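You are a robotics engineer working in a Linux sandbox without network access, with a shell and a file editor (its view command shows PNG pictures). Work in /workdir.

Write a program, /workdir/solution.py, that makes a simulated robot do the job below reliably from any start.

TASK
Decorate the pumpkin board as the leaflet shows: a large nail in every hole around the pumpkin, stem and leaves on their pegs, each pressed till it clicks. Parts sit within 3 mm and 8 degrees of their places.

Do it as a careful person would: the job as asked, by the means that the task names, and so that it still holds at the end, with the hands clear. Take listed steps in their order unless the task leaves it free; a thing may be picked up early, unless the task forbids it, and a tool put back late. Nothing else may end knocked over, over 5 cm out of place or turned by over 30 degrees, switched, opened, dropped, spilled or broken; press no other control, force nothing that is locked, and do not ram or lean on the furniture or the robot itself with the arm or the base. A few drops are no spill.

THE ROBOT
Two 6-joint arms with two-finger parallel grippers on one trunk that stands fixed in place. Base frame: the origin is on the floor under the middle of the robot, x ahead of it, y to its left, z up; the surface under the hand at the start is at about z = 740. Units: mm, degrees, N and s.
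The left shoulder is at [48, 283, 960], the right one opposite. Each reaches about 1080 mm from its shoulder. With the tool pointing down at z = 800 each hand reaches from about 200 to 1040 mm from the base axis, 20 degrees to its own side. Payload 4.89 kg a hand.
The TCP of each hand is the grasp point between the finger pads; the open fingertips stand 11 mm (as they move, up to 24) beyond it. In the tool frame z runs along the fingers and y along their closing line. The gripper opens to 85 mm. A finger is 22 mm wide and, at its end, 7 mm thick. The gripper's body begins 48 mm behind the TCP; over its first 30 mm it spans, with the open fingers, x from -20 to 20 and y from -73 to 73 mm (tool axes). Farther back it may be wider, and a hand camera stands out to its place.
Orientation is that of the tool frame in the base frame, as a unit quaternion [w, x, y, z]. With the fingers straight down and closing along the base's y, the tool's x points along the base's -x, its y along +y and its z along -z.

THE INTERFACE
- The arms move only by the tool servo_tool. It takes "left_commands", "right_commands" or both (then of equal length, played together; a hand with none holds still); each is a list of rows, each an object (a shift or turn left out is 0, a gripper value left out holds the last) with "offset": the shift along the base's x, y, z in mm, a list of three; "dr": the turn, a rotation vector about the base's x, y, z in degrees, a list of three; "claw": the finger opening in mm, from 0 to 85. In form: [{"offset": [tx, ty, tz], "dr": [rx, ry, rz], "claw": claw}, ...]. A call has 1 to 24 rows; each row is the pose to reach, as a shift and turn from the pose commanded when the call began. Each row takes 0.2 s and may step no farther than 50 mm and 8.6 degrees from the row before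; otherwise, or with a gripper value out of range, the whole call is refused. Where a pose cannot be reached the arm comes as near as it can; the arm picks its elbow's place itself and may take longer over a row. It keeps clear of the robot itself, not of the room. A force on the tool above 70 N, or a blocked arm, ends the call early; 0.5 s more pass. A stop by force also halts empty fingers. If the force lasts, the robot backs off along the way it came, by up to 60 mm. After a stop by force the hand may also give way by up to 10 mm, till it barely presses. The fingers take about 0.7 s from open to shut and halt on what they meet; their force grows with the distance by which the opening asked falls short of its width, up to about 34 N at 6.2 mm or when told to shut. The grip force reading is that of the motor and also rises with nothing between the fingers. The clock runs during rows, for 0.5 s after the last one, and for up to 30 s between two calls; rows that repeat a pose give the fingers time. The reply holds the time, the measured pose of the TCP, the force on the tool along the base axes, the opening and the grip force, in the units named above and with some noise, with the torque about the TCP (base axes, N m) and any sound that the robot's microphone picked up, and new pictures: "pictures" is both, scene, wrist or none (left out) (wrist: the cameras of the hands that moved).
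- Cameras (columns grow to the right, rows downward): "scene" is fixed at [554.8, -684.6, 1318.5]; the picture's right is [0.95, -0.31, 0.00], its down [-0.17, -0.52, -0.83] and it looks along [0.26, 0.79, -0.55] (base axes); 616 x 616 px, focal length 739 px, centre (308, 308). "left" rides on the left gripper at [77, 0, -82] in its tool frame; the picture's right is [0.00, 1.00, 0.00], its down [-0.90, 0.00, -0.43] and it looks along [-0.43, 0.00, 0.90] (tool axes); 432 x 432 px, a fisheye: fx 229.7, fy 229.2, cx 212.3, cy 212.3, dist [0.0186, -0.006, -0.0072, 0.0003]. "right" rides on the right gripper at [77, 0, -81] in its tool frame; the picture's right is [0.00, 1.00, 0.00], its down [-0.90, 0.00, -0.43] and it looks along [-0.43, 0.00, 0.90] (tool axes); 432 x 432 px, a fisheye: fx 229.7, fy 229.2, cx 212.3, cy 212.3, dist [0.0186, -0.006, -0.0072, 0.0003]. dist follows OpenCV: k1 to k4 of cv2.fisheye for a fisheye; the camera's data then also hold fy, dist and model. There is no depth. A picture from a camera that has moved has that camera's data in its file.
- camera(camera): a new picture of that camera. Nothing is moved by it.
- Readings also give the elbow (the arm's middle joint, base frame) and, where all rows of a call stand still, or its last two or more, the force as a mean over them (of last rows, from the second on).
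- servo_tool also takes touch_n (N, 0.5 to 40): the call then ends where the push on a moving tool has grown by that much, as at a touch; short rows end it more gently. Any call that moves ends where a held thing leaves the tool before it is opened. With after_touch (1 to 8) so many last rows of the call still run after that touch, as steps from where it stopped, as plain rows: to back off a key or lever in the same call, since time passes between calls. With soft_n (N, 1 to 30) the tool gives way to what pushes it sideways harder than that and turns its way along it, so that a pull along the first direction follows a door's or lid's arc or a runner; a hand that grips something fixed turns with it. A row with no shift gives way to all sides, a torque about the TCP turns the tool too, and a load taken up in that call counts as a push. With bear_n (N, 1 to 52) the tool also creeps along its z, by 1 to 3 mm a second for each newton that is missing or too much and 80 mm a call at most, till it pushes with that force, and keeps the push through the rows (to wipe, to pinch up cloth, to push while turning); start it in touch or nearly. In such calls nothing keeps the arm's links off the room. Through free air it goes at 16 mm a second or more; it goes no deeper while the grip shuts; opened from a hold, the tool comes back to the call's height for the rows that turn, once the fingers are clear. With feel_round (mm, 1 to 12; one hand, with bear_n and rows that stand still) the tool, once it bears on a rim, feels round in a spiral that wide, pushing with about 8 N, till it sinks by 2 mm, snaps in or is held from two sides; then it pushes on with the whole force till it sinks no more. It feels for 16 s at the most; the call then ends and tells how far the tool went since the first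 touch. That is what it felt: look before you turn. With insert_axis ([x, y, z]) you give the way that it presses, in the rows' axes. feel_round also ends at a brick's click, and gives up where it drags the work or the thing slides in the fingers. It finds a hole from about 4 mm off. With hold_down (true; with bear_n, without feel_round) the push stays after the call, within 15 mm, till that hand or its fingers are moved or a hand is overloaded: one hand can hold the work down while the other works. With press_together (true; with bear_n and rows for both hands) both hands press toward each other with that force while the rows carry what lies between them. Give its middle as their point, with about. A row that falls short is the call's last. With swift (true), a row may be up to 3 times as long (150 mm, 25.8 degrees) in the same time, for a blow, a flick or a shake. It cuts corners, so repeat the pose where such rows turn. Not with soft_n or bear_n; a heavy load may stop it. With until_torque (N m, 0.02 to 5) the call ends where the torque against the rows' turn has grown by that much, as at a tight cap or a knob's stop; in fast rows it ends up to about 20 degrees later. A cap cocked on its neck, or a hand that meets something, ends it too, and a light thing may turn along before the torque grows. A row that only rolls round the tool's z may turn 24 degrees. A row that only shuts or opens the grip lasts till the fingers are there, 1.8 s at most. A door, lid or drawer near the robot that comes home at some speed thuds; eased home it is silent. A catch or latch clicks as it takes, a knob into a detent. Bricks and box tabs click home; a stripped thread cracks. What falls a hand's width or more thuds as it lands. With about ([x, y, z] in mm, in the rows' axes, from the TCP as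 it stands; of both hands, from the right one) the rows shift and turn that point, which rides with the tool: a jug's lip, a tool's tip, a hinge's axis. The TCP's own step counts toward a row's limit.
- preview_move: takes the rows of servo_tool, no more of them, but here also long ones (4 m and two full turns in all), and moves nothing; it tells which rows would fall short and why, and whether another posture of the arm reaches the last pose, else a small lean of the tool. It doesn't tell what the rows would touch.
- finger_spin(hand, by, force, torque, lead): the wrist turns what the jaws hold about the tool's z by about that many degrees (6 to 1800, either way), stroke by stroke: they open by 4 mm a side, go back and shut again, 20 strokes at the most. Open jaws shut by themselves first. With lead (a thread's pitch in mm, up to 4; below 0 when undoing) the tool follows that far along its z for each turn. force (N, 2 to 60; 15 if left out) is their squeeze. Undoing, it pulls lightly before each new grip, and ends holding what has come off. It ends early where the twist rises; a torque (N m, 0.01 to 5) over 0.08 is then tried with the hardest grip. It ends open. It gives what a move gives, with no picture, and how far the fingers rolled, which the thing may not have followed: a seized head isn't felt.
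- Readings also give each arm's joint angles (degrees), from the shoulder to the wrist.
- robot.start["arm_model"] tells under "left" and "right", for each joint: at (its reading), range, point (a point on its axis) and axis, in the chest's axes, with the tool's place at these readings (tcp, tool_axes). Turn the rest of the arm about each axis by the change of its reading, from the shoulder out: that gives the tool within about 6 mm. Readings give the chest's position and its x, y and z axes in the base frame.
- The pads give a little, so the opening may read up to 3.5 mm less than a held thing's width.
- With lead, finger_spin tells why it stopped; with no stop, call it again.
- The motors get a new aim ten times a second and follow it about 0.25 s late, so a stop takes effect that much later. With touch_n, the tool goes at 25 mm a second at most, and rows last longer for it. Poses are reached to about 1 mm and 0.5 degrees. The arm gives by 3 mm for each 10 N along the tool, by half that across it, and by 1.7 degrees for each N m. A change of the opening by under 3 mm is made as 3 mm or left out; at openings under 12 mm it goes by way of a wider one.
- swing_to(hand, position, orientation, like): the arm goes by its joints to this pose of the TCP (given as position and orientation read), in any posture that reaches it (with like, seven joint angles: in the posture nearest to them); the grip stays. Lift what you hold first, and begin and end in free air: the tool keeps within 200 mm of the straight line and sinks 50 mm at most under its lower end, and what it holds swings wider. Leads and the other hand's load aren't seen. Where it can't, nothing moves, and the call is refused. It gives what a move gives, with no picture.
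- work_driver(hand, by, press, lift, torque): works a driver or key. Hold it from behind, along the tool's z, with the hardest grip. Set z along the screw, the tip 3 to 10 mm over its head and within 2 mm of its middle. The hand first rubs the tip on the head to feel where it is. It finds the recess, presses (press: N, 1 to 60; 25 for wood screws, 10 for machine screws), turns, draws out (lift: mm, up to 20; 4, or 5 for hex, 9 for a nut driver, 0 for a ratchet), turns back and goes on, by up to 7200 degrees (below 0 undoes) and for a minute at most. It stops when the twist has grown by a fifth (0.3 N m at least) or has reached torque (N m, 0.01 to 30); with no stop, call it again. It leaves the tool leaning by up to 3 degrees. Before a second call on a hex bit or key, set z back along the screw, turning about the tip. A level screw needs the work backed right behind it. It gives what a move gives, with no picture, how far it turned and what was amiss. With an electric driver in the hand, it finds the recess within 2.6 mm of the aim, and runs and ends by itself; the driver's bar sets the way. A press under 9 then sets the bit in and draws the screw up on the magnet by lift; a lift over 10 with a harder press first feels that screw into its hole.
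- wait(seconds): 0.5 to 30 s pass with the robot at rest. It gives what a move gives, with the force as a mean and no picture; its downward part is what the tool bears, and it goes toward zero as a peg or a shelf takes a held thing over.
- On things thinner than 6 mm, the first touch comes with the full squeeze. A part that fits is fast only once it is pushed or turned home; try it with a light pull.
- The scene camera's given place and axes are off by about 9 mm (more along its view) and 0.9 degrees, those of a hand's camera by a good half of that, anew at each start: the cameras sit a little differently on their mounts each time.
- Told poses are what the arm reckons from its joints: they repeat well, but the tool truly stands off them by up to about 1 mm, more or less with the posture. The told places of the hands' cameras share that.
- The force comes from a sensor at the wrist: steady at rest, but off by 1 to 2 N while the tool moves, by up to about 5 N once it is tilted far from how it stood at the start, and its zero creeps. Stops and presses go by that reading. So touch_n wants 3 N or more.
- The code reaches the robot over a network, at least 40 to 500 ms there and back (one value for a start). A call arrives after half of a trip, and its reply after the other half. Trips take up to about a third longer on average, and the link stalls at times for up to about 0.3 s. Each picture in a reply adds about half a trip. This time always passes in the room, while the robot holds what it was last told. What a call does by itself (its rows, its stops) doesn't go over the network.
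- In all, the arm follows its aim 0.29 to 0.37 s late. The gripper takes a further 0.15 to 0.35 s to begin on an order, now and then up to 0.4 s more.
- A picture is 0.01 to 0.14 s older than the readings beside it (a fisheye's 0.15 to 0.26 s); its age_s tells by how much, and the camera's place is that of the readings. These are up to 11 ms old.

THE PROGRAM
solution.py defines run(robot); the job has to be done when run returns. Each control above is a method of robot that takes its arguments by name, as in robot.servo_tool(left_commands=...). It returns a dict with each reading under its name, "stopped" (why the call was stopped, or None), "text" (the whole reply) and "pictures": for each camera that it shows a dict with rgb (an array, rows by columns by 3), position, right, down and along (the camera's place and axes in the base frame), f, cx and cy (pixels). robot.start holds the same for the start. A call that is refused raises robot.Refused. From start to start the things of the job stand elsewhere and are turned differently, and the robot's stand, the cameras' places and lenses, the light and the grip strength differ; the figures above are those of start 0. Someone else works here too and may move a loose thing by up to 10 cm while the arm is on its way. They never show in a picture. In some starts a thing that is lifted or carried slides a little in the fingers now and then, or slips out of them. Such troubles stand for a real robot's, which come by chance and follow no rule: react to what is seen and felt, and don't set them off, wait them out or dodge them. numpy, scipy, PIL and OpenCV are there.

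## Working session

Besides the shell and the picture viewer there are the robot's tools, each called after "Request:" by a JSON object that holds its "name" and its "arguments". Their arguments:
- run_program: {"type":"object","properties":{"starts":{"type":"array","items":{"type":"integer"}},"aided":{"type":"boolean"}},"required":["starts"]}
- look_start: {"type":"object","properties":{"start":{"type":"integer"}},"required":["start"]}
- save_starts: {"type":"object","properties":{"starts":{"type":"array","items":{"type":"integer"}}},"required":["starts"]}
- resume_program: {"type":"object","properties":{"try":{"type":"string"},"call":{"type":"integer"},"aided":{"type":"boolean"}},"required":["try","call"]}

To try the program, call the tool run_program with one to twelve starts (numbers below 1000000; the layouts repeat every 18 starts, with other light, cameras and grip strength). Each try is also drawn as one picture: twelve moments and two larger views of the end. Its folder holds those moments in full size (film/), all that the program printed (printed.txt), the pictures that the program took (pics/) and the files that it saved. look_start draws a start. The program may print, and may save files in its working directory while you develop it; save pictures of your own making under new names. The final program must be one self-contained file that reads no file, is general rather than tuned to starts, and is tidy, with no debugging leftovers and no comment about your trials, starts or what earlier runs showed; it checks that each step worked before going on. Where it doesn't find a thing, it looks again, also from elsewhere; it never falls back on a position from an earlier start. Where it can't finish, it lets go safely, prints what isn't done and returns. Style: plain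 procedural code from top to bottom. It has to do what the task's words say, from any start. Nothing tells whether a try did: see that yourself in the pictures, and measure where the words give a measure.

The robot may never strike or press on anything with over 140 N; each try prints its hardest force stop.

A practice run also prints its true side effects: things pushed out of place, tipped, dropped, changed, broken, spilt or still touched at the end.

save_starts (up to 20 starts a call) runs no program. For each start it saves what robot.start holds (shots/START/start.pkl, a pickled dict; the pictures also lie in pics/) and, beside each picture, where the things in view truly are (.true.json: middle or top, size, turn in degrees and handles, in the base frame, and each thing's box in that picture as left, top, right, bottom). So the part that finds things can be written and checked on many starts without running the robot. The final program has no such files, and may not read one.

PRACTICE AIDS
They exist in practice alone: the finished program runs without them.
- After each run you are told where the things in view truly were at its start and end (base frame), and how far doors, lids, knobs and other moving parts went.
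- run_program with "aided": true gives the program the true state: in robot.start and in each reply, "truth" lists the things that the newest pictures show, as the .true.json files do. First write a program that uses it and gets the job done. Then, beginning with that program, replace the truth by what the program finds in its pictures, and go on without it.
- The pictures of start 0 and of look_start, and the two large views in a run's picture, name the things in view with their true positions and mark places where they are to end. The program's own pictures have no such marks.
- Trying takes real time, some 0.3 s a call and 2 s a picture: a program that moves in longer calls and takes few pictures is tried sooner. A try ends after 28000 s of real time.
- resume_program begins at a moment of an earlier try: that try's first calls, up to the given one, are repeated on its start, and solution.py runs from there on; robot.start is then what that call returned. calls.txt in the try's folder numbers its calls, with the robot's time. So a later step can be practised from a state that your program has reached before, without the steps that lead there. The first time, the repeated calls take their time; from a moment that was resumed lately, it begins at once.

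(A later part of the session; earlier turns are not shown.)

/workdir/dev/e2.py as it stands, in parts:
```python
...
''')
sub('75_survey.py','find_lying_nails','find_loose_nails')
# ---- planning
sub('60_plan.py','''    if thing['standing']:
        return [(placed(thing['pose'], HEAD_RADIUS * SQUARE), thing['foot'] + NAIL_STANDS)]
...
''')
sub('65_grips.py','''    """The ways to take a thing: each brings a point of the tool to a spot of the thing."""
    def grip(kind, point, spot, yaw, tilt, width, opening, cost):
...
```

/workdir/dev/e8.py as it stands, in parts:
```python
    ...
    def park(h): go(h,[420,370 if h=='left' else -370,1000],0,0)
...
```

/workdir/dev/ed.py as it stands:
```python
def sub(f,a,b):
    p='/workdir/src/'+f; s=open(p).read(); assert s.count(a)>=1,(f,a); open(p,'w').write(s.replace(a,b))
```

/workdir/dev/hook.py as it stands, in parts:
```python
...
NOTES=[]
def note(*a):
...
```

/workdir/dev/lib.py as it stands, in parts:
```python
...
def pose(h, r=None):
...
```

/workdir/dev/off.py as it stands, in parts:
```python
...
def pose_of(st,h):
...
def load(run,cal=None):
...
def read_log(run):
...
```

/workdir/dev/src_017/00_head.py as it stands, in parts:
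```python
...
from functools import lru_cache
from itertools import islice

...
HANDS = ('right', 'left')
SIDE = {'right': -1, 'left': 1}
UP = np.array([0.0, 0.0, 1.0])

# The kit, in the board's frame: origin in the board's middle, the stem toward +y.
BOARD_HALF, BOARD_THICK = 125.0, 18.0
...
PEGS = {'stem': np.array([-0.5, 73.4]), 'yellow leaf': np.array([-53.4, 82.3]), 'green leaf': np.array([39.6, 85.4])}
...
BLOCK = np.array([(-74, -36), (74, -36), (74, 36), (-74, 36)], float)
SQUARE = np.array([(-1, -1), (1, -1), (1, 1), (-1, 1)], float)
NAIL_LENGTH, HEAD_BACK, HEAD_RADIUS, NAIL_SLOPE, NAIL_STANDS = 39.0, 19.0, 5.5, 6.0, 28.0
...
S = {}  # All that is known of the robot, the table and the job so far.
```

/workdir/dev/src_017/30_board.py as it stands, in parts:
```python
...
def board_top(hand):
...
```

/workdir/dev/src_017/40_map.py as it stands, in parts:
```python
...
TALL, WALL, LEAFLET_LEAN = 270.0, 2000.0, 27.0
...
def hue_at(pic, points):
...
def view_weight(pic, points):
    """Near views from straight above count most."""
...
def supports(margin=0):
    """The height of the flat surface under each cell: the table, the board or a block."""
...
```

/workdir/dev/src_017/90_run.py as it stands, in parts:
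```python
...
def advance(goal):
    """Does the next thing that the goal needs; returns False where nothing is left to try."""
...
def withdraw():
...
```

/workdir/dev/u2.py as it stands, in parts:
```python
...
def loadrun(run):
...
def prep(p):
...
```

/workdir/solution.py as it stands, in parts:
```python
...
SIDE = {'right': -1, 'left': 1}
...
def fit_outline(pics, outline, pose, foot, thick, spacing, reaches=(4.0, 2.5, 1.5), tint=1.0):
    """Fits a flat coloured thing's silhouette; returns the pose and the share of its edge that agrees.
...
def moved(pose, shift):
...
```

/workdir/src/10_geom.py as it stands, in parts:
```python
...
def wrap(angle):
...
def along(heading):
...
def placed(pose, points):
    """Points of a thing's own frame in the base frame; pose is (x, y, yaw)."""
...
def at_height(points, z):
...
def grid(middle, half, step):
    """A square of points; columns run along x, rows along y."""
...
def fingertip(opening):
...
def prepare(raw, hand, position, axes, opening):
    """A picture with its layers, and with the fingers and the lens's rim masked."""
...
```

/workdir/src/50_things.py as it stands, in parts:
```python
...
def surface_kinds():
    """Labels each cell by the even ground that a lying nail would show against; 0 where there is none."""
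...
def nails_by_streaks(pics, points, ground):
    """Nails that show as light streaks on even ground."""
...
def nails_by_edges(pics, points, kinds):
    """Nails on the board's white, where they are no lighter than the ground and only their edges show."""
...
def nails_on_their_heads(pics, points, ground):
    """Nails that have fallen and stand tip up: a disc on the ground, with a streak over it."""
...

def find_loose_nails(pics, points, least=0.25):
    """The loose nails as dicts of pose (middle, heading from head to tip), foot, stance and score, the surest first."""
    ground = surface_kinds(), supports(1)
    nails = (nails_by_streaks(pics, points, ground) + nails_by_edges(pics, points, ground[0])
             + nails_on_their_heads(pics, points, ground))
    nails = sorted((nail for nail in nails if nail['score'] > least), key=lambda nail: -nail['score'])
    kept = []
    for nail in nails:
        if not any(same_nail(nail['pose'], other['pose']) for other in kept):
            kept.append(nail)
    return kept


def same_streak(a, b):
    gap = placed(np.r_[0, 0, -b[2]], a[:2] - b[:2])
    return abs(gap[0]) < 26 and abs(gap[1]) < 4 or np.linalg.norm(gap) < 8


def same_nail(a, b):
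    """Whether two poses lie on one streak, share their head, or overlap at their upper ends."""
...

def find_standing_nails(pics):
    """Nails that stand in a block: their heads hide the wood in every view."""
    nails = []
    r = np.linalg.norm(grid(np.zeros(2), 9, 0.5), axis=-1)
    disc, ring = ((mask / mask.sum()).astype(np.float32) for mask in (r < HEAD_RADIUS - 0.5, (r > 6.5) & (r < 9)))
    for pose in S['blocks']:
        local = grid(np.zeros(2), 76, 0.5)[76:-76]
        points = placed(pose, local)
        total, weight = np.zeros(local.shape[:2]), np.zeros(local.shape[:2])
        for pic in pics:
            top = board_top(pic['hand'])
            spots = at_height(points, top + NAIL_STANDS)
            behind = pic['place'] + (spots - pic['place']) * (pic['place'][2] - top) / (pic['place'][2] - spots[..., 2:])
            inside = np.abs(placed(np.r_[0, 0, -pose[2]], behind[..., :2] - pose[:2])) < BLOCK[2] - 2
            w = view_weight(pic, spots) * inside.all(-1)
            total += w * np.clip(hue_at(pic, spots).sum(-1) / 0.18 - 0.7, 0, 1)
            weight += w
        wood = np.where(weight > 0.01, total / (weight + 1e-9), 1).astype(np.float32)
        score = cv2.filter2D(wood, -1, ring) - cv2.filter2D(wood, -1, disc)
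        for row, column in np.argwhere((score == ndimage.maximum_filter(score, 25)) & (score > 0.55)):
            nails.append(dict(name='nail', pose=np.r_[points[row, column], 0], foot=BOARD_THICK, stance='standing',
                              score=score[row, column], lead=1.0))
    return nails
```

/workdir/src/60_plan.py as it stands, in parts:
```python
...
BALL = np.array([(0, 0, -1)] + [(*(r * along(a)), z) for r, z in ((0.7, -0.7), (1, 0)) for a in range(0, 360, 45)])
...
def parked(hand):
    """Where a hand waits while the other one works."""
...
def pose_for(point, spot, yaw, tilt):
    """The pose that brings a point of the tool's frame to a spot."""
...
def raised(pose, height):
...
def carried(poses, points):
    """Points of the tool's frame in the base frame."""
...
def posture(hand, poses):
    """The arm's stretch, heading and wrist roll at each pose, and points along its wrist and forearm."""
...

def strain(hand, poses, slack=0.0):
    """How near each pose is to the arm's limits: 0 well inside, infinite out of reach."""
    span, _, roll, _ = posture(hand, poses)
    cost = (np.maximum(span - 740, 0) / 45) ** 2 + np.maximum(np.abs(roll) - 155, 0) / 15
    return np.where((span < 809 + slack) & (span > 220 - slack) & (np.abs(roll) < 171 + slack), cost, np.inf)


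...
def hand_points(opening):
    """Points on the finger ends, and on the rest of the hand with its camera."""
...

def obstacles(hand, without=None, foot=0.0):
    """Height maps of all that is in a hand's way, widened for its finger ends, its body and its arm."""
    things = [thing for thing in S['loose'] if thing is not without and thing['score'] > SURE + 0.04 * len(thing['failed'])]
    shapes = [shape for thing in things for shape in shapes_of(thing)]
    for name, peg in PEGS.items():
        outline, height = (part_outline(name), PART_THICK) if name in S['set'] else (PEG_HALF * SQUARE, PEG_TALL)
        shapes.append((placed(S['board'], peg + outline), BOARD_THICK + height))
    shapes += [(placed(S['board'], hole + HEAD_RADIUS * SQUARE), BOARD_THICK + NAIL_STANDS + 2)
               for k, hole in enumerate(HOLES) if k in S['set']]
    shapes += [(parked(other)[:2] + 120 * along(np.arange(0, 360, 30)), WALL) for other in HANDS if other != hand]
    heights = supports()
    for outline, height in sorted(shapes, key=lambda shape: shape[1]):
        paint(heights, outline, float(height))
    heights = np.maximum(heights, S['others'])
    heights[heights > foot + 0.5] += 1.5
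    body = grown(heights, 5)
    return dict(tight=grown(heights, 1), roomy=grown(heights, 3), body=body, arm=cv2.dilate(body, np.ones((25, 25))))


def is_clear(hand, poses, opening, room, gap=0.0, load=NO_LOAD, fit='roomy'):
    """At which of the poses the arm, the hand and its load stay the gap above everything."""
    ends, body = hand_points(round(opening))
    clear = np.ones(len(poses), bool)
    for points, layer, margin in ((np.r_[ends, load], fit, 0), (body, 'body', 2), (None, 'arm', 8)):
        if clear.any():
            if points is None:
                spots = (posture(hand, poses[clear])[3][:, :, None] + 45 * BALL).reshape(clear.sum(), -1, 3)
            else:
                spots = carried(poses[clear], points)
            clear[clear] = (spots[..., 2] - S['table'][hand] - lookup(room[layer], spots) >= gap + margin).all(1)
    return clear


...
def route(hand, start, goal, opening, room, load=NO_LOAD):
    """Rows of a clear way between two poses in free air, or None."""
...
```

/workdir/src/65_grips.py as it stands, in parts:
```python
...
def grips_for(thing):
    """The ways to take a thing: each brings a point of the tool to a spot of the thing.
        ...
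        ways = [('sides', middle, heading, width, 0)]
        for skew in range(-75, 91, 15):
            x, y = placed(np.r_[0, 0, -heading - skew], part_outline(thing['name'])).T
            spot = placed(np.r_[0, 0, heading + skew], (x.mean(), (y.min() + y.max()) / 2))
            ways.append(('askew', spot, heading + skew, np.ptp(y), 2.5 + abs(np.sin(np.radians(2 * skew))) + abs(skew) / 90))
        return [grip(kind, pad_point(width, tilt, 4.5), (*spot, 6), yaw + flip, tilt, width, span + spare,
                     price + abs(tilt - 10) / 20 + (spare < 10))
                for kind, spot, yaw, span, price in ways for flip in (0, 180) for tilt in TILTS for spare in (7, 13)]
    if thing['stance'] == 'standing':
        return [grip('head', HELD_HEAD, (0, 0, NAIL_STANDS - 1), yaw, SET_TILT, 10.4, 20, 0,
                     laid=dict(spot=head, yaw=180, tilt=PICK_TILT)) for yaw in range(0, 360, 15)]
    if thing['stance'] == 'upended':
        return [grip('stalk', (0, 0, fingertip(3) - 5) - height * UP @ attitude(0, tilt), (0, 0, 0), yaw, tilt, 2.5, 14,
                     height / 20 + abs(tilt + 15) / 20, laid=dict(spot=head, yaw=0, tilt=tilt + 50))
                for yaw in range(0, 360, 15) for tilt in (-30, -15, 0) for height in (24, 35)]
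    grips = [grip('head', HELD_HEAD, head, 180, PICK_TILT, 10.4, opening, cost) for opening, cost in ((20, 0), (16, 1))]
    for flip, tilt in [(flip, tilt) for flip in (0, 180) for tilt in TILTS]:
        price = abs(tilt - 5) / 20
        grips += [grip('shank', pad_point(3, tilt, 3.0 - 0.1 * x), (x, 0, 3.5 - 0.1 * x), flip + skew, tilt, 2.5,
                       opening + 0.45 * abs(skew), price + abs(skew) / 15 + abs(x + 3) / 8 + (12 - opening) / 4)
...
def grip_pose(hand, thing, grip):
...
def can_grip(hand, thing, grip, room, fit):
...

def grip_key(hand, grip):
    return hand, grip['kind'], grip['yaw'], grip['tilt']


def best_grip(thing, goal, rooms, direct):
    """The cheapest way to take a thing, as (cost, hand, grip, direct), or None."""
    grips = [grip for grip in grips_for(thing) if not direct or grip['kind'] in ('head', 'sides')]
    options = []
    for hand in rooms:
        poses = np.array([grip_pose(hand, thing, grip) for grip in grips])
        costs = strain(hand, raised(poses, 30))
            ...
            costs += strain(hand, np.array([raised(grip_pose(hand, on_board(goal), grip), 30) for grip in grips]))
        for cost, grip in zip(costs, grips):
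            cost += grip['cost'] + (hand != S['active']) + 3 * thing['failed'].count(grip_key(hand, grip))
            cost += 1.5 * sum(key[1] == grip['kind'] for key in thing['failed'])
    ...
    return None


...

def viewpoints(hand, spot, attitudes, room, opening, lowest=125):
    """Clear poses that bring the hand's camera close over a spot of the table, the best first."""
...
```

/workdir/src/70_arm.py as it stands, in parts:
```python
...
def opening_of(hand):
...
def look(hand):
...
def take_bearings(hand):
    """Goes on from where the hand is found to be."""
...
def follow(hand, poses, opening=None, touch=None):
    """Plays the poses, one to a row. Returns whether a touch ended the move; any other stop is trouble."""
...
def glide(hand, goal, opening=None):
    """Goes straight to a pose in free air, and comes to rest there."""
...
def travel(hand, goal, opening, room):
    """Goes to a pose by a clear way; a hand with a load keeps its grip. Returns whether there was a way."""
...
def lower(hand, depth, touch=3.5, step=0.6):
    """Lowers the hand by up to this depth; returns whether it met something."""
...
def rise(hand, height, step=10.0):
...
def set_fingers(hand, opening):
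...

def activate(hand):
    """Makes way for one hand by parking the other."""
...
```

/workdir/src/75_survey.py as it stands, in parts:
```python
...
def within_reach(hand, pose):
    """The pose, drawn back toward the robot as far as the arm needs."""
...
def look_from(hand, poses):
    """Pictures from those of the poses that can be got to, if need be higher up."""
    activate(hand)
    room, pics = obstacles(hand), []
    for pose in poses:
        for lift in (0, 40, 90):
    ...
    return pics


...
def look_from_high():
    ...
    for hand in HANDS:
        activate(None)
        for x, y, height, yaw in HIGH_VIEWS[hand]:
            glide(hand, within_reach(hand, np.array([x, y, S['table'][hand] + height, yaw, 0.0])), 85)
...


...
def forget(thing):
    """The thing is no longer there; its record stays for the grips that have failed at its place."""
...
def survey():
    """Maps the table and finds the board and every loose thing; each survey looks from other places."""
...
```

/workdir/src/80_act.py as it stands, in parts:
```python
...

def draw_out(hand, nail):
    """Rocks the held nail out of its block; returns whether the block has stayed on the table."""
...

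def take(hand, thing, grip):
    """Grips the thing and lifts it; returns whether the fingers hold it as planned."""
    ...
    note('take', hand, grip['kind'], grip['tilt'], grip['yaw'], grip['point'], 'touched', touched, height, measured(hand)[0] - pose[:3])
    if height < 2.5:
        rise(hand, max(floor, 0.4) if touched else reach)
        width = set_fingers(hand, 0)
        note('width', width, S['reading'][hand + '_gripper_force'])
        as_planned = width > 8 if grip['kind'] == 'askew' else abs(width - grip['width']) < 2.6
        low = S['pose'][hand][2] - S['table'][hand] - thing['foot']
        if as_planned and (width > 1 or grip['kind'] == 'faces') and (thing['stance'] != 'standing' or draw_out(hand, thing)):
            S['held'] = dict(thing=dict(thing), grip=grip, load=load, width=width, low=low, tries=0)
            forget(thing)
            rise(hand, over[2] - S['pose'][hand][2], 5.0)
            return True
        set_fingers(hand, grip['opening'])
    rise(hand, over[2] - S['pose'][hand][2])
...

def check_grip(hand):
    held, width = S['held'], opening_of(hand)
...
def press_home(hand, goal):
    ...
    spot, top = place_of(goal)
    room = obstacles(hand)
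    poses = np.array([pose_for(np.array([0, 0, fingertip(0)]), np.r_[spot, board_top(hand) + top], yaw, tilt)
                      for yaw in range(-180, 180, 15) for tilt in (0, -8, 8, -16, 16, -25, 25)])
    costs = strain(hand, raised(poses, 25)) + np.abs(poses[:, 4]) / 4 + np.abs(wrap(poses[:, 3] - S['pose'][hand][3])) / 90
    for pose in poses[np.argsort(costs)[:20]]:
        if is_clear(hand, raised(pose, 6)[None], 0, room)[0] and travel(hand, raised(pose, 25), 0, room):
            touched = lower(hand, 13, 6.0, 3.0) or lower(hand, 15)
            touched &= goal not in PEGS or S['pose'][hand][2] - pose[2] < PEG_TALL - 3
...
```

```bash
cd /workdir && cp -r src dev/src_018 && cat dev/u2.py && python3 - <<'E'
import sys; sys.path.insert(0,'dev')
from ed import sub
sub('60_plan.py','''def strain(hand''','''def arm_points(hand, poses):
    """Points on the underside of the wrist and forearm at each pose."""
    return (posture(hand, poses)[3][:, :, None] + 45 * BALL).reshape(len(poses), -1, 3)


def strain(hand''')
sub('60_plan.py','''            if points is None:
                spots = (posture(hand, poses[clear])[3][:, :, None] + 45 * BALL).reshape(clear.sum(), -1, 3)
            else:
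                spots = carried(poses[clear], points)
''','''            spots = arm_points(hand, poses[clear]) if points is None else carried(poses[clear], points)
''')
sub('60_plan.py','''def obstacles(hand, without=None, foot=0.0):
    """Height maps of all that is in a hand's way, widened for its finger ends, its body and its arm."""
''','''def arm_outline(hand, pose):
    """The hand and its forearm as seen from above, with some room round them."""
    points = np.r_[carried(pose, np.concatenate(hand_points(20))), arm_points(hand, pose[None])[0]]
    return cv2.convexHull((points[:, None, :2] + 12 * SQUARE).reshape(-1, 2).astype(np.float32))[:, 0]


def obstacles(hand, without=None, foot=0.0, beside=None):
    """Height maps of all that is in a hand's way, widened for its finger ends, its body and its arm.

    The other hand is parked, unless beside gives its pose.
    """
''')
sub('60_plan.py','''    shapes += [(parked(other)[:2] + 120 * along(np.arange(0, 360, 30)), WALL) for other in HANDS if other != hand]
''','''    other = OTHER[hand]
    shapes.append((parked(other)[:2] + 120 * along(np.arange(0, 360, 30)) if beside is None else arm_outline(other, beside), WALL))
''')
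sub('00_head.py',"SIDE = {'right': -1, 'left': 1}\n","SIDE = {'right': -1, 'left': 1}\nOTHER = {'right': 'left', 'left': 'right'}\n")
sub('65_grips.py','''def viewpoints(''','''def pressing_poses(hand, spots, top, room, steepest):
    """Clear poses at which the shut fingers' ends are on one of the spots, this high over the board; the best first."""
    poses = np.array([pose_for(np.array([0, 0, fingertip(0)]), np.r_[spot, board_top(hand) + top], yaw, tilt)
                      for spot in spots for yaw in range(-180, 180, 15) for tilt in range(-steepest, steepest + 1, 8)])
    costs = strain(hand, raised(poses, 25)) + np.abs(poses[:, 4]) / 4 + np.abs(wrap(poses[:, 3] - S['pose'][hand][3])) / 90
    for k in np.argsort(costs)[:np.isfinite(costs).sum()]:
        if is_clear(hand, raised(poses[k], 6 + abs(poses[k, 4]) / 6)[None], 0, room)[0]:
            yield poses[k]


def viewpoints(''')
E
cat > dev/h1.py <<'E'
exec(open('/workdir/dev/off.py').read())
for run in ('018_start48','018_start33'):
    S.clear(); S.update(pickle.load(open(f'/workdir/runs/{run}/S.pkl','rb')))
    L=read_log(run); S.update(pickle.loads([p for p in L if 'look_before_grip' in p['tag']][0]['S']))
    for full in (0,1):
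      S['set']=[*PEGS]+(list(range(15)) if full else [])
      S['loose']=[t for t in S['loose'] if t['name']=='nail']
      nail=[t for t in S['loose'] if t['stance']=='standing'][0]
      block=min(S['blocks'], key=lambda pose: np.linalg.norm(pose[:2] - nail['pose'][:2]))
      print(run,nail['pose'],block,S['board'],full)
      for h in HANDS: S['pose'][h]=parked(h)
      spots=placed(block,[(x,y) for x in (-55,55) for y in (-18,18)])
      spots=spots[np.linalg.norm(spots-nail['pose'][:2],axis=1)>50]
      for hand in HANDS:
        room=obstacles(hand,nail,nail['foot']); out=[]
        for g in grips_for(nail):
            if not can_grip(hand,nail,g,room,'roomy'): continue
            p=grip_pose(hand,nail,g); hp=OTHER[hand]; r=obstacles(hp,beside=p); t=time.time()
            ok=None
            for q in islice(pressing_poses(hp,spots,0,r,48),8):
                if route(hp,parked(hp),raised(q,25),0,r) is not None: ok=q; break
            out.append(f"{g['yaw']}:{strain(hand,raised(p,30)[None])[0]:.1f}:{'-' if ok is None else ok[3:].round().astype(int).tolist()}")
        print(' ',hand,' '.join(out))
E
time python3 dev/h1.py
```

```text
exec(open('/workdir/dev/off.py').read())
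def loadrun(run):
    L=read_log(run); S.update(pickle.load(open(f'/workdir/runs/{run}/S.pkl','rb')))
    return L
def prep(p):
    S.update(pickle.loads(p['S']))
    q=prepare(p,p['cam'],*pose_of(p['state'],p['cam']),p['state'][p['cam']+'_opening']); q['tag']=p['tag']; q['n']=p['n']
    mask_decorations(q)
    return q
def note(*a): pass
def why(hand,pose,opening,room,fit='tight'):
    ends,body=hand_points(round(opening)); out=[]
    for pts,layer,m in ((ends,fit,0),(body,'body',2),(None,'arm',8)):
        sp=(posture(hand,pose[None])[3][:,:,None]+45*BALL).reshape(-1,3) if pts is None else carried(pose,pts)
        c=sp[:,2]-S['table'][hand]-lookup(room[layer],sp)-m
        if c.min()<0: out.append(f'{layer}{c.min():.0f}@{sp[c.argmin()].round()}')
    return out
def fixold():
    if 'extent' in S: S['front'],S['left']=S['extent'][0][0]+7,S['extent'][1][1]
018_start48 [719.67 247.57   0.  ] [760.21 230.16   0.13] [809.54  24.34 270.25] 0
  right 15:0.0:- 30:0.0:- 45:0.0:- 60:0.0:- 75:0.0:- 90:0.0:- 105:0.3:[-90, -40] 120:2.0:-
  left 0:0.0:[60, -24] 15:0.0:[60, -24] 30:0.0:[75, -24] 45:0.0:[75, -32] 60:0.0:[90, -40] 75:0.0:- 90:0.0:- 105:0.0:- 120:0.0:- 135:0.0:- 150:0.5:- 195:0.8:- 210:0.1:[90, -32] 225:0.0:[75, -24] 240:0.0:[75, -24] 255:0.0:[45, -24] 270:0.0:[45, -16] 285:0.0:[45, -16] 300:0.0:[45, -16] 315:0.0:[45, -16] 330:0.0:[45, -24] 345:0.0:[60, -24]
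018_start48 [719.67 247.57   0.  ] [760.21 230.16   0.13] [809.54  24.34 270.25] 1
  right 15:0.0:- 30:0.0:- 45:0.0:- 60:0.0:- 75:0.0:- 90:0.0:- 105:0.3:[-90, -40] 120:2.0:-
  left 0:0.0:[60, -24] 15:0.0:[60, -24] 30:0.0:[75, -24] 45:0.0:[75, -32] 60:0.0:- 75:0.0:- 90:0.0:- 105:0.0:- 120:0.0:- 135:0.0:- 150:0.5:- 195:0.8:- 210:0.1:[90, -32] 225:0.0:[75, -24] 240:0.0:[75, -24] 255:0.0:[45, -24] 270:0.0:[45, -16] 285:0.0:[45, -16] 300:0.0:[45, -16] 315:0.0:[45, -16] 330:0.0:[45, -24] 345:0.0:[60, -24]
018_start33 [771.43 204.99   0.  ] [754.37 223.43  -4.64] [794.55  12.86 271.26] 0
  right 0:0.0:- 15:0.0:[-90, -40] 30:0.0:[-90, -32] 45:0.0:[-15, -32] 60:0.0:[-30, -24] 75:0.0:[0, -24] 90:0.0:[0, -16] 105:0.9:[0, -8] 330:2.0:- 345:0.4:-
  left 0:0.0:- 15:0.0:- 30:0.0:- 45:0.0:- 60:0.0:- 75:0.0:- 90:0.0:- 105:0.0:- 120:0.4:- 135:1.4:- 150:2.8:- 195:2.0:- 210:0.4:- 225:0.0:- 240:0.0:- 255:0.0:- 270:0.0:- 285:0.0:- 300:0.0:- 315:0.0:- 330:0.0:- 345:0.0:-
018_start33 [771.43 204.99   0.  ] [754.37 223.43  -4.64] [794.55  12.86 271.26] 1
  right 0:0.0:- 15:0.0:[-90, -40] 30:0.0:[-90, -32] 45:0.0:[-15, -32] 60:0.0:[-30, -24] 75:0.0:[0, -24] 90:0.0:[0, -16] 105:0.9:[0, -8] 330:2.0:- 345:0.4:-
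  left 0:0.0:- 15:0.0:- 30:0.0:- 45:0.0:- 60:0.0:- 75:0.0:- 90:0.0:- 105:0.0:- 120:0.4:- 135:1.4:- 150:2.8:- 195:2.0:- 210:0.4:- 225:0.0:- 240:0.0:- 255:0.0:- 270:0.0:- 285:0.0:- 300:0.0:- 315:0.0:- 330:0.0:- 345:0.0:-
real	0m36.137s
user	0m35.521s
sys	0m0.365s
```

```bash
cd /workdir && python3 - <<'E'
import sys,re; sys.path.insert(0,'dev')
from ed import sub
s=open('src/50_things.py').read()
a=s.index('def find_loose_nails'); b=s.index('def same_streak')
s=s[:a]+'''def distinct(nails):
    """Of those that are one and the same nail, the surest."""
    kept = []
    for nail in sorted(nails, key=lambda nail: -nail['score']):
        if not any(same_nail(nail['pose'], other['pose']) for other in kept):
            kept.append(nail)
    return kept


def find_loose_nails(pics, points, least=0.25):
    """The loose nails as dicts of pose (middle, heading from head to tip), foot, stance and score, the surest first."""
    ground = surface_kinds(), supports(1)
    nails = (nails_by_streaks(pics, points, ground) + nails_by_edges(pics, points, ground[0])
             + nails_on_their_heads(pics, points, ground))
    return distinct(nail for nail in nails if nail['score'] > least)


'''+s[b:]
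a=s.index('def find_standing_nails')
s=s[:a]+'''def find_standing_nails(pics):
    """Nails that stand in a block, home or partly drawn: their heads hide the wood in every view."""
    nails = []
    r = np.linalg.norm(grid(np.zeros(2), 9, 0.5), axis=-1)
    disc, ring = ((mask / mask.sum()).astype(np.float32) for mask in (r < HEAD_RADIUS - 0.5, (r > 6.5) & (r < 9)))
    for pose, drawn in product(S['blocks'], (0, 4, 8)):
        points = placed(pose, grid(np.zeros(2), 76, 0.5)[76:-76])
        total, weight = np.zeros(points.shape[:2]), np.zeros(points.shape[:2])
        for pic in pics:
            top = board_top(pic['hand'])
            spots = at_height(points, top + NAIL_STANDS + drawn)
            behind = pic['place'] + (spots - pic['place']) * (pic['place'][2] - top) / (pic['place'][2] - spots[..., 2:])
            inside = np.abs(placed(np.r_[0, 0, -pose[2]], behind[..., :2] - pose[:2])) < BLOCK[2] - 2
            w = view_weight(pic, spots) * inside.all(-1)
            total += w * np.clip(hue_at(pic, spots).sum(-1) / 0.18 - 0.7, 0, 1)
            weight += w
        wood = np.where(weight > 0.01, total / (weight + 1e-9), 1).astype(np.float32)
        score = cv2.filter2D(wood, -1, ring) - cv2.filter2D(wood, -1, disc) - 0.003 * drawn
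        for row, column in np.argwhere((score == ndimage.maximum_filter(score, 25)) & (score > 0.55)):
            nails.append(dict(name='nail', pose=np.r_[points[row, column], 0], foot=BOARD_THICK + drawn, stance='standing',
                              score=score[row, column], lead=0.0))
    return distinct(nails)
'''
open('src/50_things.py','w').write(s)
sub('00_head.py','import islice','import islice, product')
E
cat > dev/h2.py <<'E'
exec(open('/workdir/dev/u2.py').read())
distinct=lambda n:list(n)
for run in ('018_start48','018_start33'):
    L=loadrun(run)
    P=[p for p in L if 'look_before_grip' in p['tag']]
    for a,b in list(zip(P[::2],P[1::2]))[:4]:
        pics=[prep(a),prep(b)]
        print(run,a['n'],b['n'],[p['place'].round() for p in pics],[(n['pose'][:2].round(1).tolist(),n['foot'],round(float(n['score']),2)) for n in find_standing_nails(pics)])
    P=[p for p in L if p['n']<116]; S['blocks']=pickle.loads([p for p in L if 'look_before_grip' in p['tag']][0]['S'])['blocks']; bl=S['blocks']
    pics=[prepare(p,p['cam'],*pose_of(p['state'],p['cam']),p['state'][p['cam']+'_opening']) for p in P]
    t=time.time(); print([(n['pose'][:2].round(1).tolist(),n['foot'],round(float(n['score']),2)) for n in find_standing_nails(pics)],time.time()-t)
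E
python3 dev/h2.py
```

```text
018_start48 118 120 [array([698., 268., 864.]), array([593., 248., 851.])] [([719.7, 248.1], 18.0, 0.97), ([718.7, 249.1], 22.0, 0.92), ([702.7, 248.5], 26.0, 0.63), ([717.7, 250.1], 26.0, 0.82)]
018_start48 136 138 [array([699., 269., 864.]), array([592., 248., 852.])] [([799.6, 239.3], 18.0, 0.61), ([714.4, 245.7], 18.0, 0.99), ([791.2, 277.4], 18.0, 0.56), ([794.5, 241.2], 22.0, 0.56), ([713.6, 247.0], 22.0, 0.97), ([712.8, 248.3], 26.0, 0.91)]
[([719.7, 247.6], 18.0, 0.73), ([719.2, 248.1], 22.0, 0.65), ([718.2, 247.6], 26.0, 0.56)] 2.936467170715332
018_start33 119 121 [array([750., 226., 862.]), array([644., 205., 850.])] [([769.9, 205.1], 18.0, 0.97), ([771.1, 206.5], 22.0, 0.74), ([769.1, 207.7], 26.0, 0.7), ([769.6, 207.6], 26.0, 0.7)]
018_start33 137 139 [array([748., 227., 862.]), array([643., 206., 851.])] [([771.4, 205.3], 18.0, 0.95), ([771.0, 206.8], 22.0, 0.83), ([770.1, 207.9], 26.0, 0.78)]
018_start33 157 159 [array([750., 226., 862.]), array([644., 205., 850.])] [([765.9, 204.6], 18.0, 0.97), ([757.9, 204.8], 22.0, 0.83), ([750.9, 204.9], 26.0, 0.79)]
018_start33 175 177 [array([745., 226., 862.]), array([639., 205., 850.])] [([766.2, 206.7], 18.0, 0.95), ([766.8, 207.7], 22.0, 0.74), ([765.4, 208.8], 26.0, 0.75)]
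[([771.4, 205.0], 18.0, 0.82)] 2.9839937686920166
```

```bash
cd /workdir && python3 - <<'E'
import sys,re; sys.path.insert(0,'dev')
from ed import sub
s=open('src/65_grips.py').read()
a=s.index('def pressing_poses'); b=s.index('def viewpoints')
s=s[:a]+s[b:]
a=s.index('def grip_key')
s=s[:a]+'''def pressing_poses(hand, spot, top, room, steepest):
    """Clear poses at which the shut fingers' ends are on a spot this high over the board, the best first."""
    poses = np.array([pose_for(np.array([0, 0, fingertip(0)]), np.r_[spot, board_top(hand) + top], yaw, tilt)
                      for yaw in range(-180, 180, 15) for tilt in range(-steepest, steepest + 1, 8)])
    costs = strain(hand, raised(poses, 25)) + np.abs(poses[:, 4]) / 4 + np.abs(wrap(poses[:, 3] - S['pose'][hand][3])) / 90
    for k in np.argsort(costs)[:np.isfinite(costs).sum()]:
        if is_clear(hand, raised(poses[k], 6 + abs(poses[k, 4]) / 6)[None], 0, room)[0]:
            yield poses[k]


def block_of(nail):
    return min(S['blocks'], key=lambda pose: np.linalg.norm(pose[:2] - nail['pose'][:2]))


def holding_pose(hand, nail, beside):
    """Where this hand can hold the nail's block down while the other one, beside it, pulls; or None."""
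    room = obstacles(hand, beside=beside)
    for x, y in product((0, 25, -25, 50, -50), (0, -16, 16)):
        spot = placed(block_of(nail), (x, y))
        if np.linalg.norm(spot - nail['pose'][:2]) > 45:
            for pose in islice(pressing_poses(hand, spot, 0, room, 40), 3):
                if route(hand, parked(hand), raised(pose, 25), 0, room) is not None:
                    return pose
    return None


'''+s[a:]
open('src/65_grips.py','w').write(s)
sub('65_grips.py','''        for cost, grip in zip(costs, grips):
''','''        if thing['stance'] == 'standing':
            costs += [cost < 1 and holding_pose(OTHER[hand], thing, pose) is not None and -4 for cost, pose in zip(costs, poses)]
        for cost, grip in zip(costs, grips):
''')
E
cat > dev/h1.py <<'E'
exec(open('/workdir/dev/off.py').read())
for run in ('018_start48','018_start33'):
    S.clear(); S.update(pickle.load(open(f'/workdir/runs/{run}/S.pkl','rb')))
    L=read_log(run); S.update(pickle.loads([p for p in L if 'look_before_grip' in p['tag']][0]['S']))
    for full in (1,):
      S['set']=[*PEGS]+(list(range(15)) if full else [])
      S['loose']=[t for t in S['loose'] if t['name']=='nail']
      nail=[t for t in S['loose'] if t['stance']=='standing'][0]
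      block=block_of(nail)
      print(run,nail['pose'],block,S['board'],full)
      for h in HANDS: S['pose'][h]=parked(h)
      for hand in HANDS:
        room=obstacles(hand,nail,nail['foot']); out=[]; t=time.time()
        for g in grips_for(nail):
            if not can_grip(hand,nail,g,room,'roomy'): continue
            p=grip_pose(hand,nail,g); ok=holding_pose(OTHER[hand],nail,p)
            if ok is not None: sp=placed(np.r_[0,0,-block[2]],carried(ok,np.array([[0,0,fingertip(0)]]))[0,:2]-block[:2])
            out.append(f"{g['yaw']}:{strain(hand,raised(p,30)[None])[0]:.1f}:{'-' if ok is None else ok[3:].round().astype(int).tolist()+sp.round().astype(int).tolist()}")
        print(' ',hand,' '.join(out),time.time()-t)
E
time python3 dev/h1.py
```

```text
018_start48 [719.67 247.57   0.  ] [760.21 230.16   0.13] [809.54  24.34 270.25] 1
  right 15:0.0:- 30:0.0:- 45:0.0:- 60:0.0:- 75:0.0:- 90:0.0:- 105:0.3:- 120:2.0:- 18.049510717391968
  left 0:0.0:[105, -32, 0, -16] 15:0.0:[90, -32, 25, 0] 30:0.0:[105, -32, 25, -16] 45:0.0:[105, -32, 25, -16] 60:0.0:- 75:0.0:- 90:0.0:- 105:0.0:- 120:0.0:- 135:0.0:- 150:0.5:- 195:0.8:- 210:0.1:- 225:0.0:[75, -32, 50, -16] 240:0.0:[90, -32, 25, -16] 255:0.0:[75, -32, 0, -16] 270:0.0:[60, -32, 0, -16] 285:0.0:[105, -24, 0, -16] 300:0.0:[105, -24, 0, -16] 315:0.0:[90, -24, 0, -16] 330:0.0:[90, -32, 0, -16] 345:0.0:[90, -32, 0, -16] 2.997006416320801
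018_start33 [771.43 204.99   0.  ] [754.37 223.43  -4.64] [794.55  12.86 271.26] 1
  right 0:0.0:- 15:0.0:- 30:0.0:- 45:0.0:[-90, -32, 50, 16] 60:0.0:[-75, -32, -25, 16] 75:0.0:[-30, -32, -25, 16] 90:0.0:[-45, -24, -25, 16] 105:0.9:[-30, -32, -25, 0] 330:2.0:- 345:0.4:- 2.7754287719726562
  left 0:0.0:- 15:0.0:- 30:0.0:- 45:0.0:- 60:0.0:- 75:0.0:- 90:0.0:- 105:0.0:- 120:0.4:- 135:1.4:- 150:2.8:- 195:2.0:- 210:0.4:- 225:0.0:- 240:0.0:- 255:0.0:- 270:0.0:- 285:0.0:- 300:0.0:- 315:0.0:- 330:0.0:- 345:0.0:- 2.6867213249206543
real	0m27.279s
user	0m26.945s
sys	0m0.245s
```

```bash
cd /workdir && python3 - <<'E'
import sys,re; sys.path.insert(0,'dev')
from ed import sub
sub('65_grips.py',"costs += [cost < 1 and holding_pose(OTHER[hand], thing, pose) is not None and -4 for cost, pose in zip(costs, poses)]",
 "costs += [4 * (cost > 1 or holding_pose(OTHER[hand], thing, pose) is None) for cost, pose in zip(costs, poses)]")
sub('65_grips.py',"np.abs(wrap(poses[:, 3] - S['pose'][hand][3])) / 90","np.abs(posture(hand, poses)[2]) / 90")
s=open('src/70_arm.py').read()
a=s.index('def activate')
s=s[:a]+'''def park(hand):
    if np.linalg.norm((S['pose'][hand] - parked(hand))[:3]) < 10:
        return
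    if not travel(hand, parked(hand), 50, obstacles(hand, beside=S['pose'][OTHER[hand]])):
        high = within_reach(hand, raised(S['pose'][hand], max(S['table'][hand] + 130 - S['pose'][hand][2], 0)))
        for pose in (high, np.r_[640, 150 * SIDE[hand], 950, high[3], 0], parked(hand)):
            glide(hand, pose)


def activate(hand):
    """Makes way for one hand by parking the other."""
    park(OTHER[hand])
    S['active'] = hand
'''
open('src/70_arm.py','w').write(s)
sub('75_survey.py','''        activate(None)
        for x, y''','''        activate(hand)
        park(hand)
        for x, y''')
sub('90_run.py','''    activate(None)
''','''    for hand in HANDS:
        park(hand)
''')
s=open('src/80_act.py').read()
a=s.index('def draw_out'); b=s.index('def take')
s=s[:a]+'''def hold_block(hand, nail, beside):
    """Presses the nail's block onto the table, beside the other hand; returns whether this hand got there."""
    pose = holding_pose(hand, nail, beside)
    note('hold', pose)
    return (pose is not None and travel(hand, raised(pose, 25), 0, obstacles(hand, beside=beside))
            and (lower(hand, 14, 6.0, 3.0) or lower(hand, 30, 20.0, 1.0)))


def draw_out(hand, nail, steadied):
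    """Draws the gripped nail out of its block, rocking it if the block is loose; returns whether the block has stayed."""
    start, block = S['pose'][hand], block_of(nail)
    strokes = [moved(start, np.r_[(0 if steadied else 1.5) * along(170 * k), 0.5 * k]) for k in range(32)]
    note('before', S['reading']['left_wrist_force'], S['reading']['right_wrist_force'], steadied)
    follow(hand, np.r_[np.repeat(strokes, 3, 0), [raised(start, 17)] * 3])
    note('after', S['reading']['left_wrist_force'], S['reading']['right_wrist_force'], opening_of(hand))
    park(OTHER[hand])
    pose, agreement = fit_outline([look(hand)], BLOCK, block, 0, BOARD_THICK, 4, (6.0, 3.0, 2.0))
    note('block', pose - block, agreement)
    if agreement > 0.6 and np.abs(pose - block).max() < 5:
        return True
    lower(hand, 17, 5.0, 1.0)
    return False


'''+s[b:]
a=s.index("    if height < 2.5:\n        rise(hand, max(floor"); b=s.index('def check_grip')
s=s[:a]+'''    if height < 2.5:
        rise(hand, max(floor, 0.4) if touched else reach)
        try:
            grasp(hand, thing, grip, load, pose)
        finally:
            if not S['held']:
                set_fingers(hand, grip['opening'])
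    rise(hand, over[2] - S['pose'][hand][2], 5.0)
    return bool(S['held'])


'''+s[b:]
a=s.index('def take')
s=s[:a]+'''def grasp(hand, thing, grip, load, pose):
    """Shuts the fingers on the thing; from then on it counts as held if they have it as planned and it is free."""
    standing = thing['stance'] == 'standing'
    steadied = standing and hold_block(OTHER[hand], thing, pose)
    width = set_fingers(hand, 0)
    note('width', width, S['reading'][hand + '_gripper_force'])
    as_planned = width > 8 if grip['kind'] == 'askew' else abs(width - grip['width']) < 2.6
    low = S['pose'][hand][2] - S['table'][hand] - thing['foot']
    if as_planned and (width > 1 or grip['kind'] == 'faces') and (not standing or draw_out(hand, thing, steadied)):
        S['held'] = dict(thing=dict(thing), grip=grip, load=load, width=width, low=low, tries=0)
        forget(thing)


'''+s[a:]
a=s.index("    room = obstacles(hand)\n    poses = np.array([pose_for(np.array([0, 0, fingertip(0)])"); b=s.index("            touched = lower(hand, 13, 6.0, 3.0)")
s=s[:a]+'''    room = obstacles(hand)
    for pose in islice(pressing_poses(hand, spot, top, room, 24), 20):
        if travel(hand, raised(pose, 25), 0, room):
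'''+s[b:]
open('src/80_act.py','w').write(s)
E
cat > dev/tail_pull.py <<'E'
def run(robot):
    S.update(robot=robot, reading=robot.start, clicked=False, told={}, pose={}, active=None, held=None, loose=[], search=[],
             set=[], done=[], calibrated=[], surveys=[], mount={hand: np.zeros(6) for hand in HANDS},
             table={hand: 740.0 for hand in HANDS}, **{'table hue': {}})
    for hand in HANDS: take_bearings(hand)
    for hand in HANDS: glide(hand, parked(hand))
    survey()
    S['loose']=[t if t['stance']=='standing' or t['name']!='nail' else dict(t,name='nail') for t in S['loose']]
    global things_for
    things_for=lambda goal:[t for t in S['loose'] if t['stance']=='standing' or 'origin' in t]
    for _ in range(7):
        try:
            if 4 in S['done'] or not advance(4): break
        except RuntimeError as trouble: note('TROUBLE',repr(trouble))
    withdraw()
    print('\n'.join(n[:200] for n in NOTES[1:]))
E
cat src/[0-8]*.py src/90_run.py dev/hook.py dev/tail_pull.py dev/tail.py > solution.py; python3 -m py_compile solution.py; grep -n "activate(None)" src/*.py
```

```text
(no output)
```

Request:
{"name": "run_program", "arguments": {"starts": [48,30,33], "aided": true}}

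```text
start 48: the program ran to its end; ended at 1103 s after 469 calls; force stops 1, the hardest at 70 N; side effects: none; picture: runs/019_start48/film.png
truly, at the start (base frame, mm): drilled pumpkin board middle [810.0, 25.0, 753.0], turned -90.0 degrees; large nail middle [639.0, -70.0, 743.0], turned -88.0 degrees; large nail middle [635.0, 232.0, 743.0], turned 88.0 degrees; large nail middle [817.0, 308.0, 743.0], turned 94.0 degrees; large nail middle [516.0, 193.0, 743.0], turned -143.0 degrees; large nail middle [635.0, 138.0, 743.0], turned 154.0 degrees; large nail middle [720.0, 248.0, 767.0], turned 66.0 degrees; large nail middle [792.0, 368.0, 743.0], turned 136.0 degrees; large nail middle [526.0, -12.0, 743.0], turned -146.0 degrees; large nail middle [676.0, -259.0, 743.0], turned -98.0 degrees; large nail middle [627.0, -178.0, 743.0], turned 156.0 degrees; large nail middle [545.0, -235.0, 743.0], turned 161.0 degrees; large nail middle [612.0, 20.0, 743.0], turned 138.0 degrees; curly stem middle [903.0, -204.0, 746.0], turned 75.0 degrees; thick green leaf middle [898.0, 204.0, 746.0], turned -87.0 degrees; thick yellow leaf middle [593.0, 84.0, 746.0], turned 1.0 degrees
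truly, at the end (base frame, mm): drilled pumpkin board middle [810.0, 25.0, 753.0], turned -90.0 degrees; large nail middle [639.0, -70.0, 743.0], turned -88.0 degrees; large nail middle [635.0, 232.0, 743.0], turned 88.0 degrees; large nail middle [817.0, 308.0, 743.0], turned 94.0 degrees; large nail middle [516.0, 193.0, 743.0], turned -143.0 degrees; large nail middle [635.0, 138.0, 743.0], turned 154.0 degrees; large nail middle [729.0, 230.0, 761.0], turned 167.0 degrees; large nail middle [792.0, 368.0, 743.0], turned 136.0 degrees; large nail middle [526.0, -12.0, 743.0], turned -146.0 degrees; large nail middle [627.0, -178.0, 743.0], turned 156.0 degrees; large nail middle [612.0, 20.0, 743.0], turned 138.0 degrees; curly stem middle [903.0, -204.0, 746.0], turned 75.0 degrees; thick green leaf middle [898.0, 204.0, 746.0], turned -87.0 degrees; thick yellow leaf middle [593.0, 84.0, 746.0], turned 1.0 degrees; curved rib middle [683.0, -481.0, 822.0], turned 90.0 degrees; green leaf pair middle [678.0, -350.0, 758.0], turned -90.0 degrees
115 t230 GOAL 4 left head -34.00 True
120 t270 doubt (array([719.52, 248.05,   0.  ]), 0.98, 0.0)
127 t281 look nail [719.52 247.55   0.  ] 0.72 -> (array([719.52, 247.55,   0.  ]), 0.95, 0.0)
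131 t292 take left head -34.00 0 [-7.3  0.  20.6] touched False 0.00 [ 0.05 -0.05  0.24]
132 t294 hold [763.41 201.73 777.76 105.   -32.  ]
137 t310 TEXT stopped in row 1 (right hand): the force on the tool passed its limit at 70 N (the readings are from after the stop); the commanded pose is now the measured one
137 t310 width 10.50 41.40
137 t310 before [0.4, 0.0, 1.1] [-0.1, 0.2, 0.7] True
142 t334 after [0.3, -0.4, 0.5] [1.0, -1.0, -0.3] 0.00
146 t344 block [ 9.81 10.51  9.93] 0.91
149 t353 GOAL 4 left head -34.00 True
154 t382 doubt None
161 t392 look nail [719.52 247.55   0.  ] 0.95 -> None
161 t392 search [719.52 247.55]
319 t727 SURVEY [('st', [918.0, -199.0, 75.0], 1.0), ('ye', [608.0, 82.0, 0.0], 1.0), ('gr', [895.0, 218.0, 274.0], 1.0), ('na', [634.0, 232.0, 156.0], 1.11), ('na', [800.0, -242.0, 334.0], 1.06), ('n
467 t1066 SURVEY [('st', [919.0, -199.0, 76.0], 1.0), ('ye', [608.0, 82.0, 1.0], 1.0), ('gr', [895.0, 218.0, 274.0], 1.0), ('na', [634.0, 232.0, 156.0], 1.11), ('na', [627.0, -178.0, 224.0], 1.05), ('
cpu 319 MB 535 pics 203 surveys [0, 0, 0] trouble 0

start 30: the program ran to its end; ended at 1110 s after 512 calls; force stops 1, the hardest at 70 N; side effects: none; picture: runs/019_start30/film.png
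truly, at the start (base frame, mm): drilled pumpkin board middle [810.0, 25.0, 753.0], turned -90.0 degrees; large nail middle [958.0, 106.0, 743.0], turned -100.0 degrees; large nail middle [639.0, -70.0, 743.0], turned -88.0 degrees; large nail middle [635.0, 232.0, 743.0], turned 88.0 degrees; large nail middle [817.0, 308.0, 743.0], turned 94.0 degrees; large nail middle [516.0, 193.0, 743.0], turned -143.0 degrees; large nail middle [635.0, 138.0, 743.0], turned 154.0 degrees; large nail middle [720.0, 248.0, 767.0], turned 66.0 degrees; large nail middle [792.0, 368.0, 743.0], turned 136.0 degrees; large nail middle [526.0, -12.0, 743.0], turned -146.0 degrees; large nail middle [676.0, -259.0, 743.0], turned -98.0 degrees; large nail middle [627.0, -178.0, 743.0], turned 156.0 degrees; large nail middle [545.0, -235.0, 743.0], turned 161.0 degrees; large nail middle [969.0, -252.0, 743.0], turned -4.0 degrees; large nail middle [612.0, 20.0, 743.0], turned 138.0 degrees; curly stem middle [903.0, -204.0, 746.0], turned 75.0 degrees
truly, at the end (base frame, mm): drilled pumpkin board middle [810.0, 25.0, 753.0], turned -90.0 degrees; large nail middle [958.0, 106.0, 743.0], turned -100.0 degrees; large nail middle [639.0, -70.0, 743.0], turned -88.0 degrees; large nail middle [635.0, 232.0, 743.0], turned 88.0 degrees; large nail middle [817.0, 308.0, 743.0], turned 94.0 degrees; large nail middle [516.0, 193.0, 743.0], turned -143.0 degrees; large nail middle [635.0, 138.0, 743.0], turned 154.0 degrees; large nail middle [745.0, 306.0, 743.0], turned 4.0 degrees; large nail middle [792.0, 368.0, 743.0], turned 136.0 degrees; large nail middle [526.0, -12.0, 743.0], turned -146.0 degrees; large nail middle [676.0, -259.0, 743.0], turned -98.0 degrees; large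 nail middle [800.0, -242.0, 743.0], turned 41.0 degrees; large nail middle [860.0, -132.0, 743.0], turned 99.0 degrees; large nail middle [627.0, -178.0, 743.0], turned 156.0 degrees; large nail middle [545.0, -235.0, 743.0], turned 161.0 degrees; large nail middle [969.0, -252.0, 743.0], turned -4.0 degrees
115 t205 GOAL 4 left head -34.00 True
120 t243 doubt (array([720.16, 247.93,   0.  ]), 0.96, 0.0)
127 t252 look nail [719.66 247.93   0.  ] 0.78 -> (array([720.16, 247.93,   0.  ]), 0.94, 0.0)
131 t263 take left head -34.00 0 [-7.3  0.  20.6] touched False 0.00 [ 0.01 -0.23  0.28]
132 t264 hold [763.55 202.11 777.84 105.   -32.  ]
137 t278 width 10.90 43.60
137 t278 before [-1.2, 2.7, 0.8] [0.0, 0.5, 2.1] True
138 t281 TEXT stopped in row 10 (right hand): the force on the tool passed its limit at 70 N (the readings are from after the stop); the commanded pose is now the measured one
139 t283 TROUBLE RuntimeError('the left hand was stopped on its way')
139 t283 GOAL 4 left head -34.00 True
147 t320 doubt (array([721.16, 247.93,   0.  ]), 0.97, 0.0)
154 t330 look nail [720.16 247.93   0.  ] 0.94 -> (array([718.16, 247.93,   0.  ]), 0.91, 0.0)
158 t340 take left head -34.00 15 [-7.3  0.  20.6] touched False 0.00 [ 0.12 -0.08 -0.22]
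159 t341 hold [764.26 199.46 775.85 105.   -40.  ]
163 t354 width 0.00 35.20
165 t358 GOAL 4 left head -34.00 True
173 t396 doubt (array([693.14, 257.38,   0.  ]), 0.65, 0.0)
180 t404 look nail [718.16 247.93   0.  ] 0.91 -> (array([698.62, 268.39,   0.  ]), 0.66, 0.0)
184 t415 take left head -34.00 30 [-7.3  0.  20.6] touched False 0.00 [-0.6  -0.2   0.08]
185 t416 hold [762.74 220.99 779.43 105.   -24.  ]
190 t432 width 0.00 35.00
192 t436 GOAL 4 left head -34.00 True
200 t480 doubt (array([684.13, 262.36,   0.  ]), 0.58, 0.0)
207 t488 look nail [698.62 268.39   0.  ] 0.66 -> None
207 t488 search [698.62 268.39]
362 t767 SURVEY [('st', [918.0, -199.0, 75.0], 1.0), ('ye', [608.0, 81.0, 0.0], 1.0), ('gr', [895.0, 218.0, 274.0], 1.0), ('na', [634.0, 232.0, 156.0], 1.06), ('na', [516.0, 192.0, 149.0], 1.06), ('na
510 t1073 SURVEY [('st', [918.0, -199.0, 76.0], 1.0), ('ye', [608.0, 82.0, 0.0], 1.0), ('gr', [895.0, 218.0, 274.0], 1.0), ('na', [634.0, 232.0, 156.0], 1.06), ('na', [527.0, -12.0, 282.0], 1.04), ('n
cpu 377 MB 533 pics 212 surveys [0, 0, 0] trouble 1

start 33: the program crashed; ended at 352 s after 163 calls; force stops 0; side effects: none; picture: runs/019_start33/film.png
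truly, at the start (base frame, mm): drilled pumpkin board middle [796.0, 13.0, 753.0], turned -89.0 degrees; large nail middle [869.0, 178.0, 743.0], turned -24.0 degrees; large nail middle [779.0, 354.0, 743.0], turned -180.0 degrees; large nail middle [593.0, 38.0, 743.0], turned -131.0 degrees; large nail middle [772.0, 205.0, 766.0], turned 50.0 degrees; large nail middle [534.0, 252.0, 743.0], turned 26.0 degrees; large nail middle [612.0, -100.0, 743.0], turned -140.0 degrees; large nail middle [718.0, 338.0, 743.0], turned 145.0 degrees; large nail middle [521.0, 193.0, 743.0], turned 137.0 degrees; large nail middle [606.0, 142.0, 743.0], turned -169.0 degrees; large nail middle [724.0, -259.0, 743.0], turned 159.0 degrees; large nail middle [943.0, -179.0, 743.0], turned -67.0 degrees; large nail middle [961.0, -243.0, 743.0], turned -23.0 degrees; large nail middle [596.0, -51.0, 743.0], turned -95.0 degrees; large nail middle [967.0, 20.0, 743.0], turned 53.0 degrees; large nail middle [569.0, -146.0, 743.0], turned 162.0 degrees
truly, at the end (base frame, mm): drilled pumpkin board middle [796.0, 13.0, 753.0], turned -89.0 degrees; large nail middle [869.0, 178.0, 743.0], turned -24.0 degrees; large nail middle [779.0, 354.0, 743.0], turned -180.0 degrees; large nail middle [593.0, 38.0, 743.0], turned -131.0 degrees; large nail middle [744.0, 146.0, 755.0], turned -172.0 degrees; large nail middle [534.0, 252.0, 743.0], turned 26.0 degrees; large nail middle [612.0, -100.0, 743.0], turned -140.0 degrees; large nail middle [718.0, 338.0, 743.0], turned 145.0 degrees; large nail middle [521.0, 193.0, 743.0], turned 137.0 degrees; large nail middle [606.0, 142.0, 743.0], turned -169.0 degrees; large nail middle [724.0, -259.0, 743.0], turned 159.0 degrees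; large nail middle [943.0, -179.0, 743.0], turned -67.0 degrees; large nail middle [961.0, -243.0, 743.0], turned -23.0 degrees; large nail middle [596.0, -51.0, 743.0], turned -95.0 degrees; large nail middle [967.0, 20.0, 743.0], turned 53.0 degrees; large nail middle [569.0, -146.0, 743.0], turned 162.0 degrees
cpu 125 MB 495 pics 58 surveys [0] trouble 7
Traceback (most recent call last):
  File "solution.py", line 2109, in run
    try: _run(robot)
         ~~~~^^^^^^^
  File "solution.py", line 2103, in run
    withdraw()
    ~~~~~~~~^^
  File "solution.py", line 2036, in withdraw
    park(hand)
    ~~~~^^^^^^
  File "solution.py", line 1472, in park
    glide(hand, pose)
    ~~~~~^^^^^^^^^^^^
  File "solution.py", line 1427, in glide
    follow(hand, np.r_[rows, rows[-1:]], opening)
    ~~~~~~^^^^^^^^^^^^^^^^^^^^^^^^^^^^^^^^^^^^^^^
  File "solution.py", line 1414, in follow
    raise RuntimeError(f'the {hand} hand was stopped on its way')
RuntimeError: the right hand was stopped on its way
```

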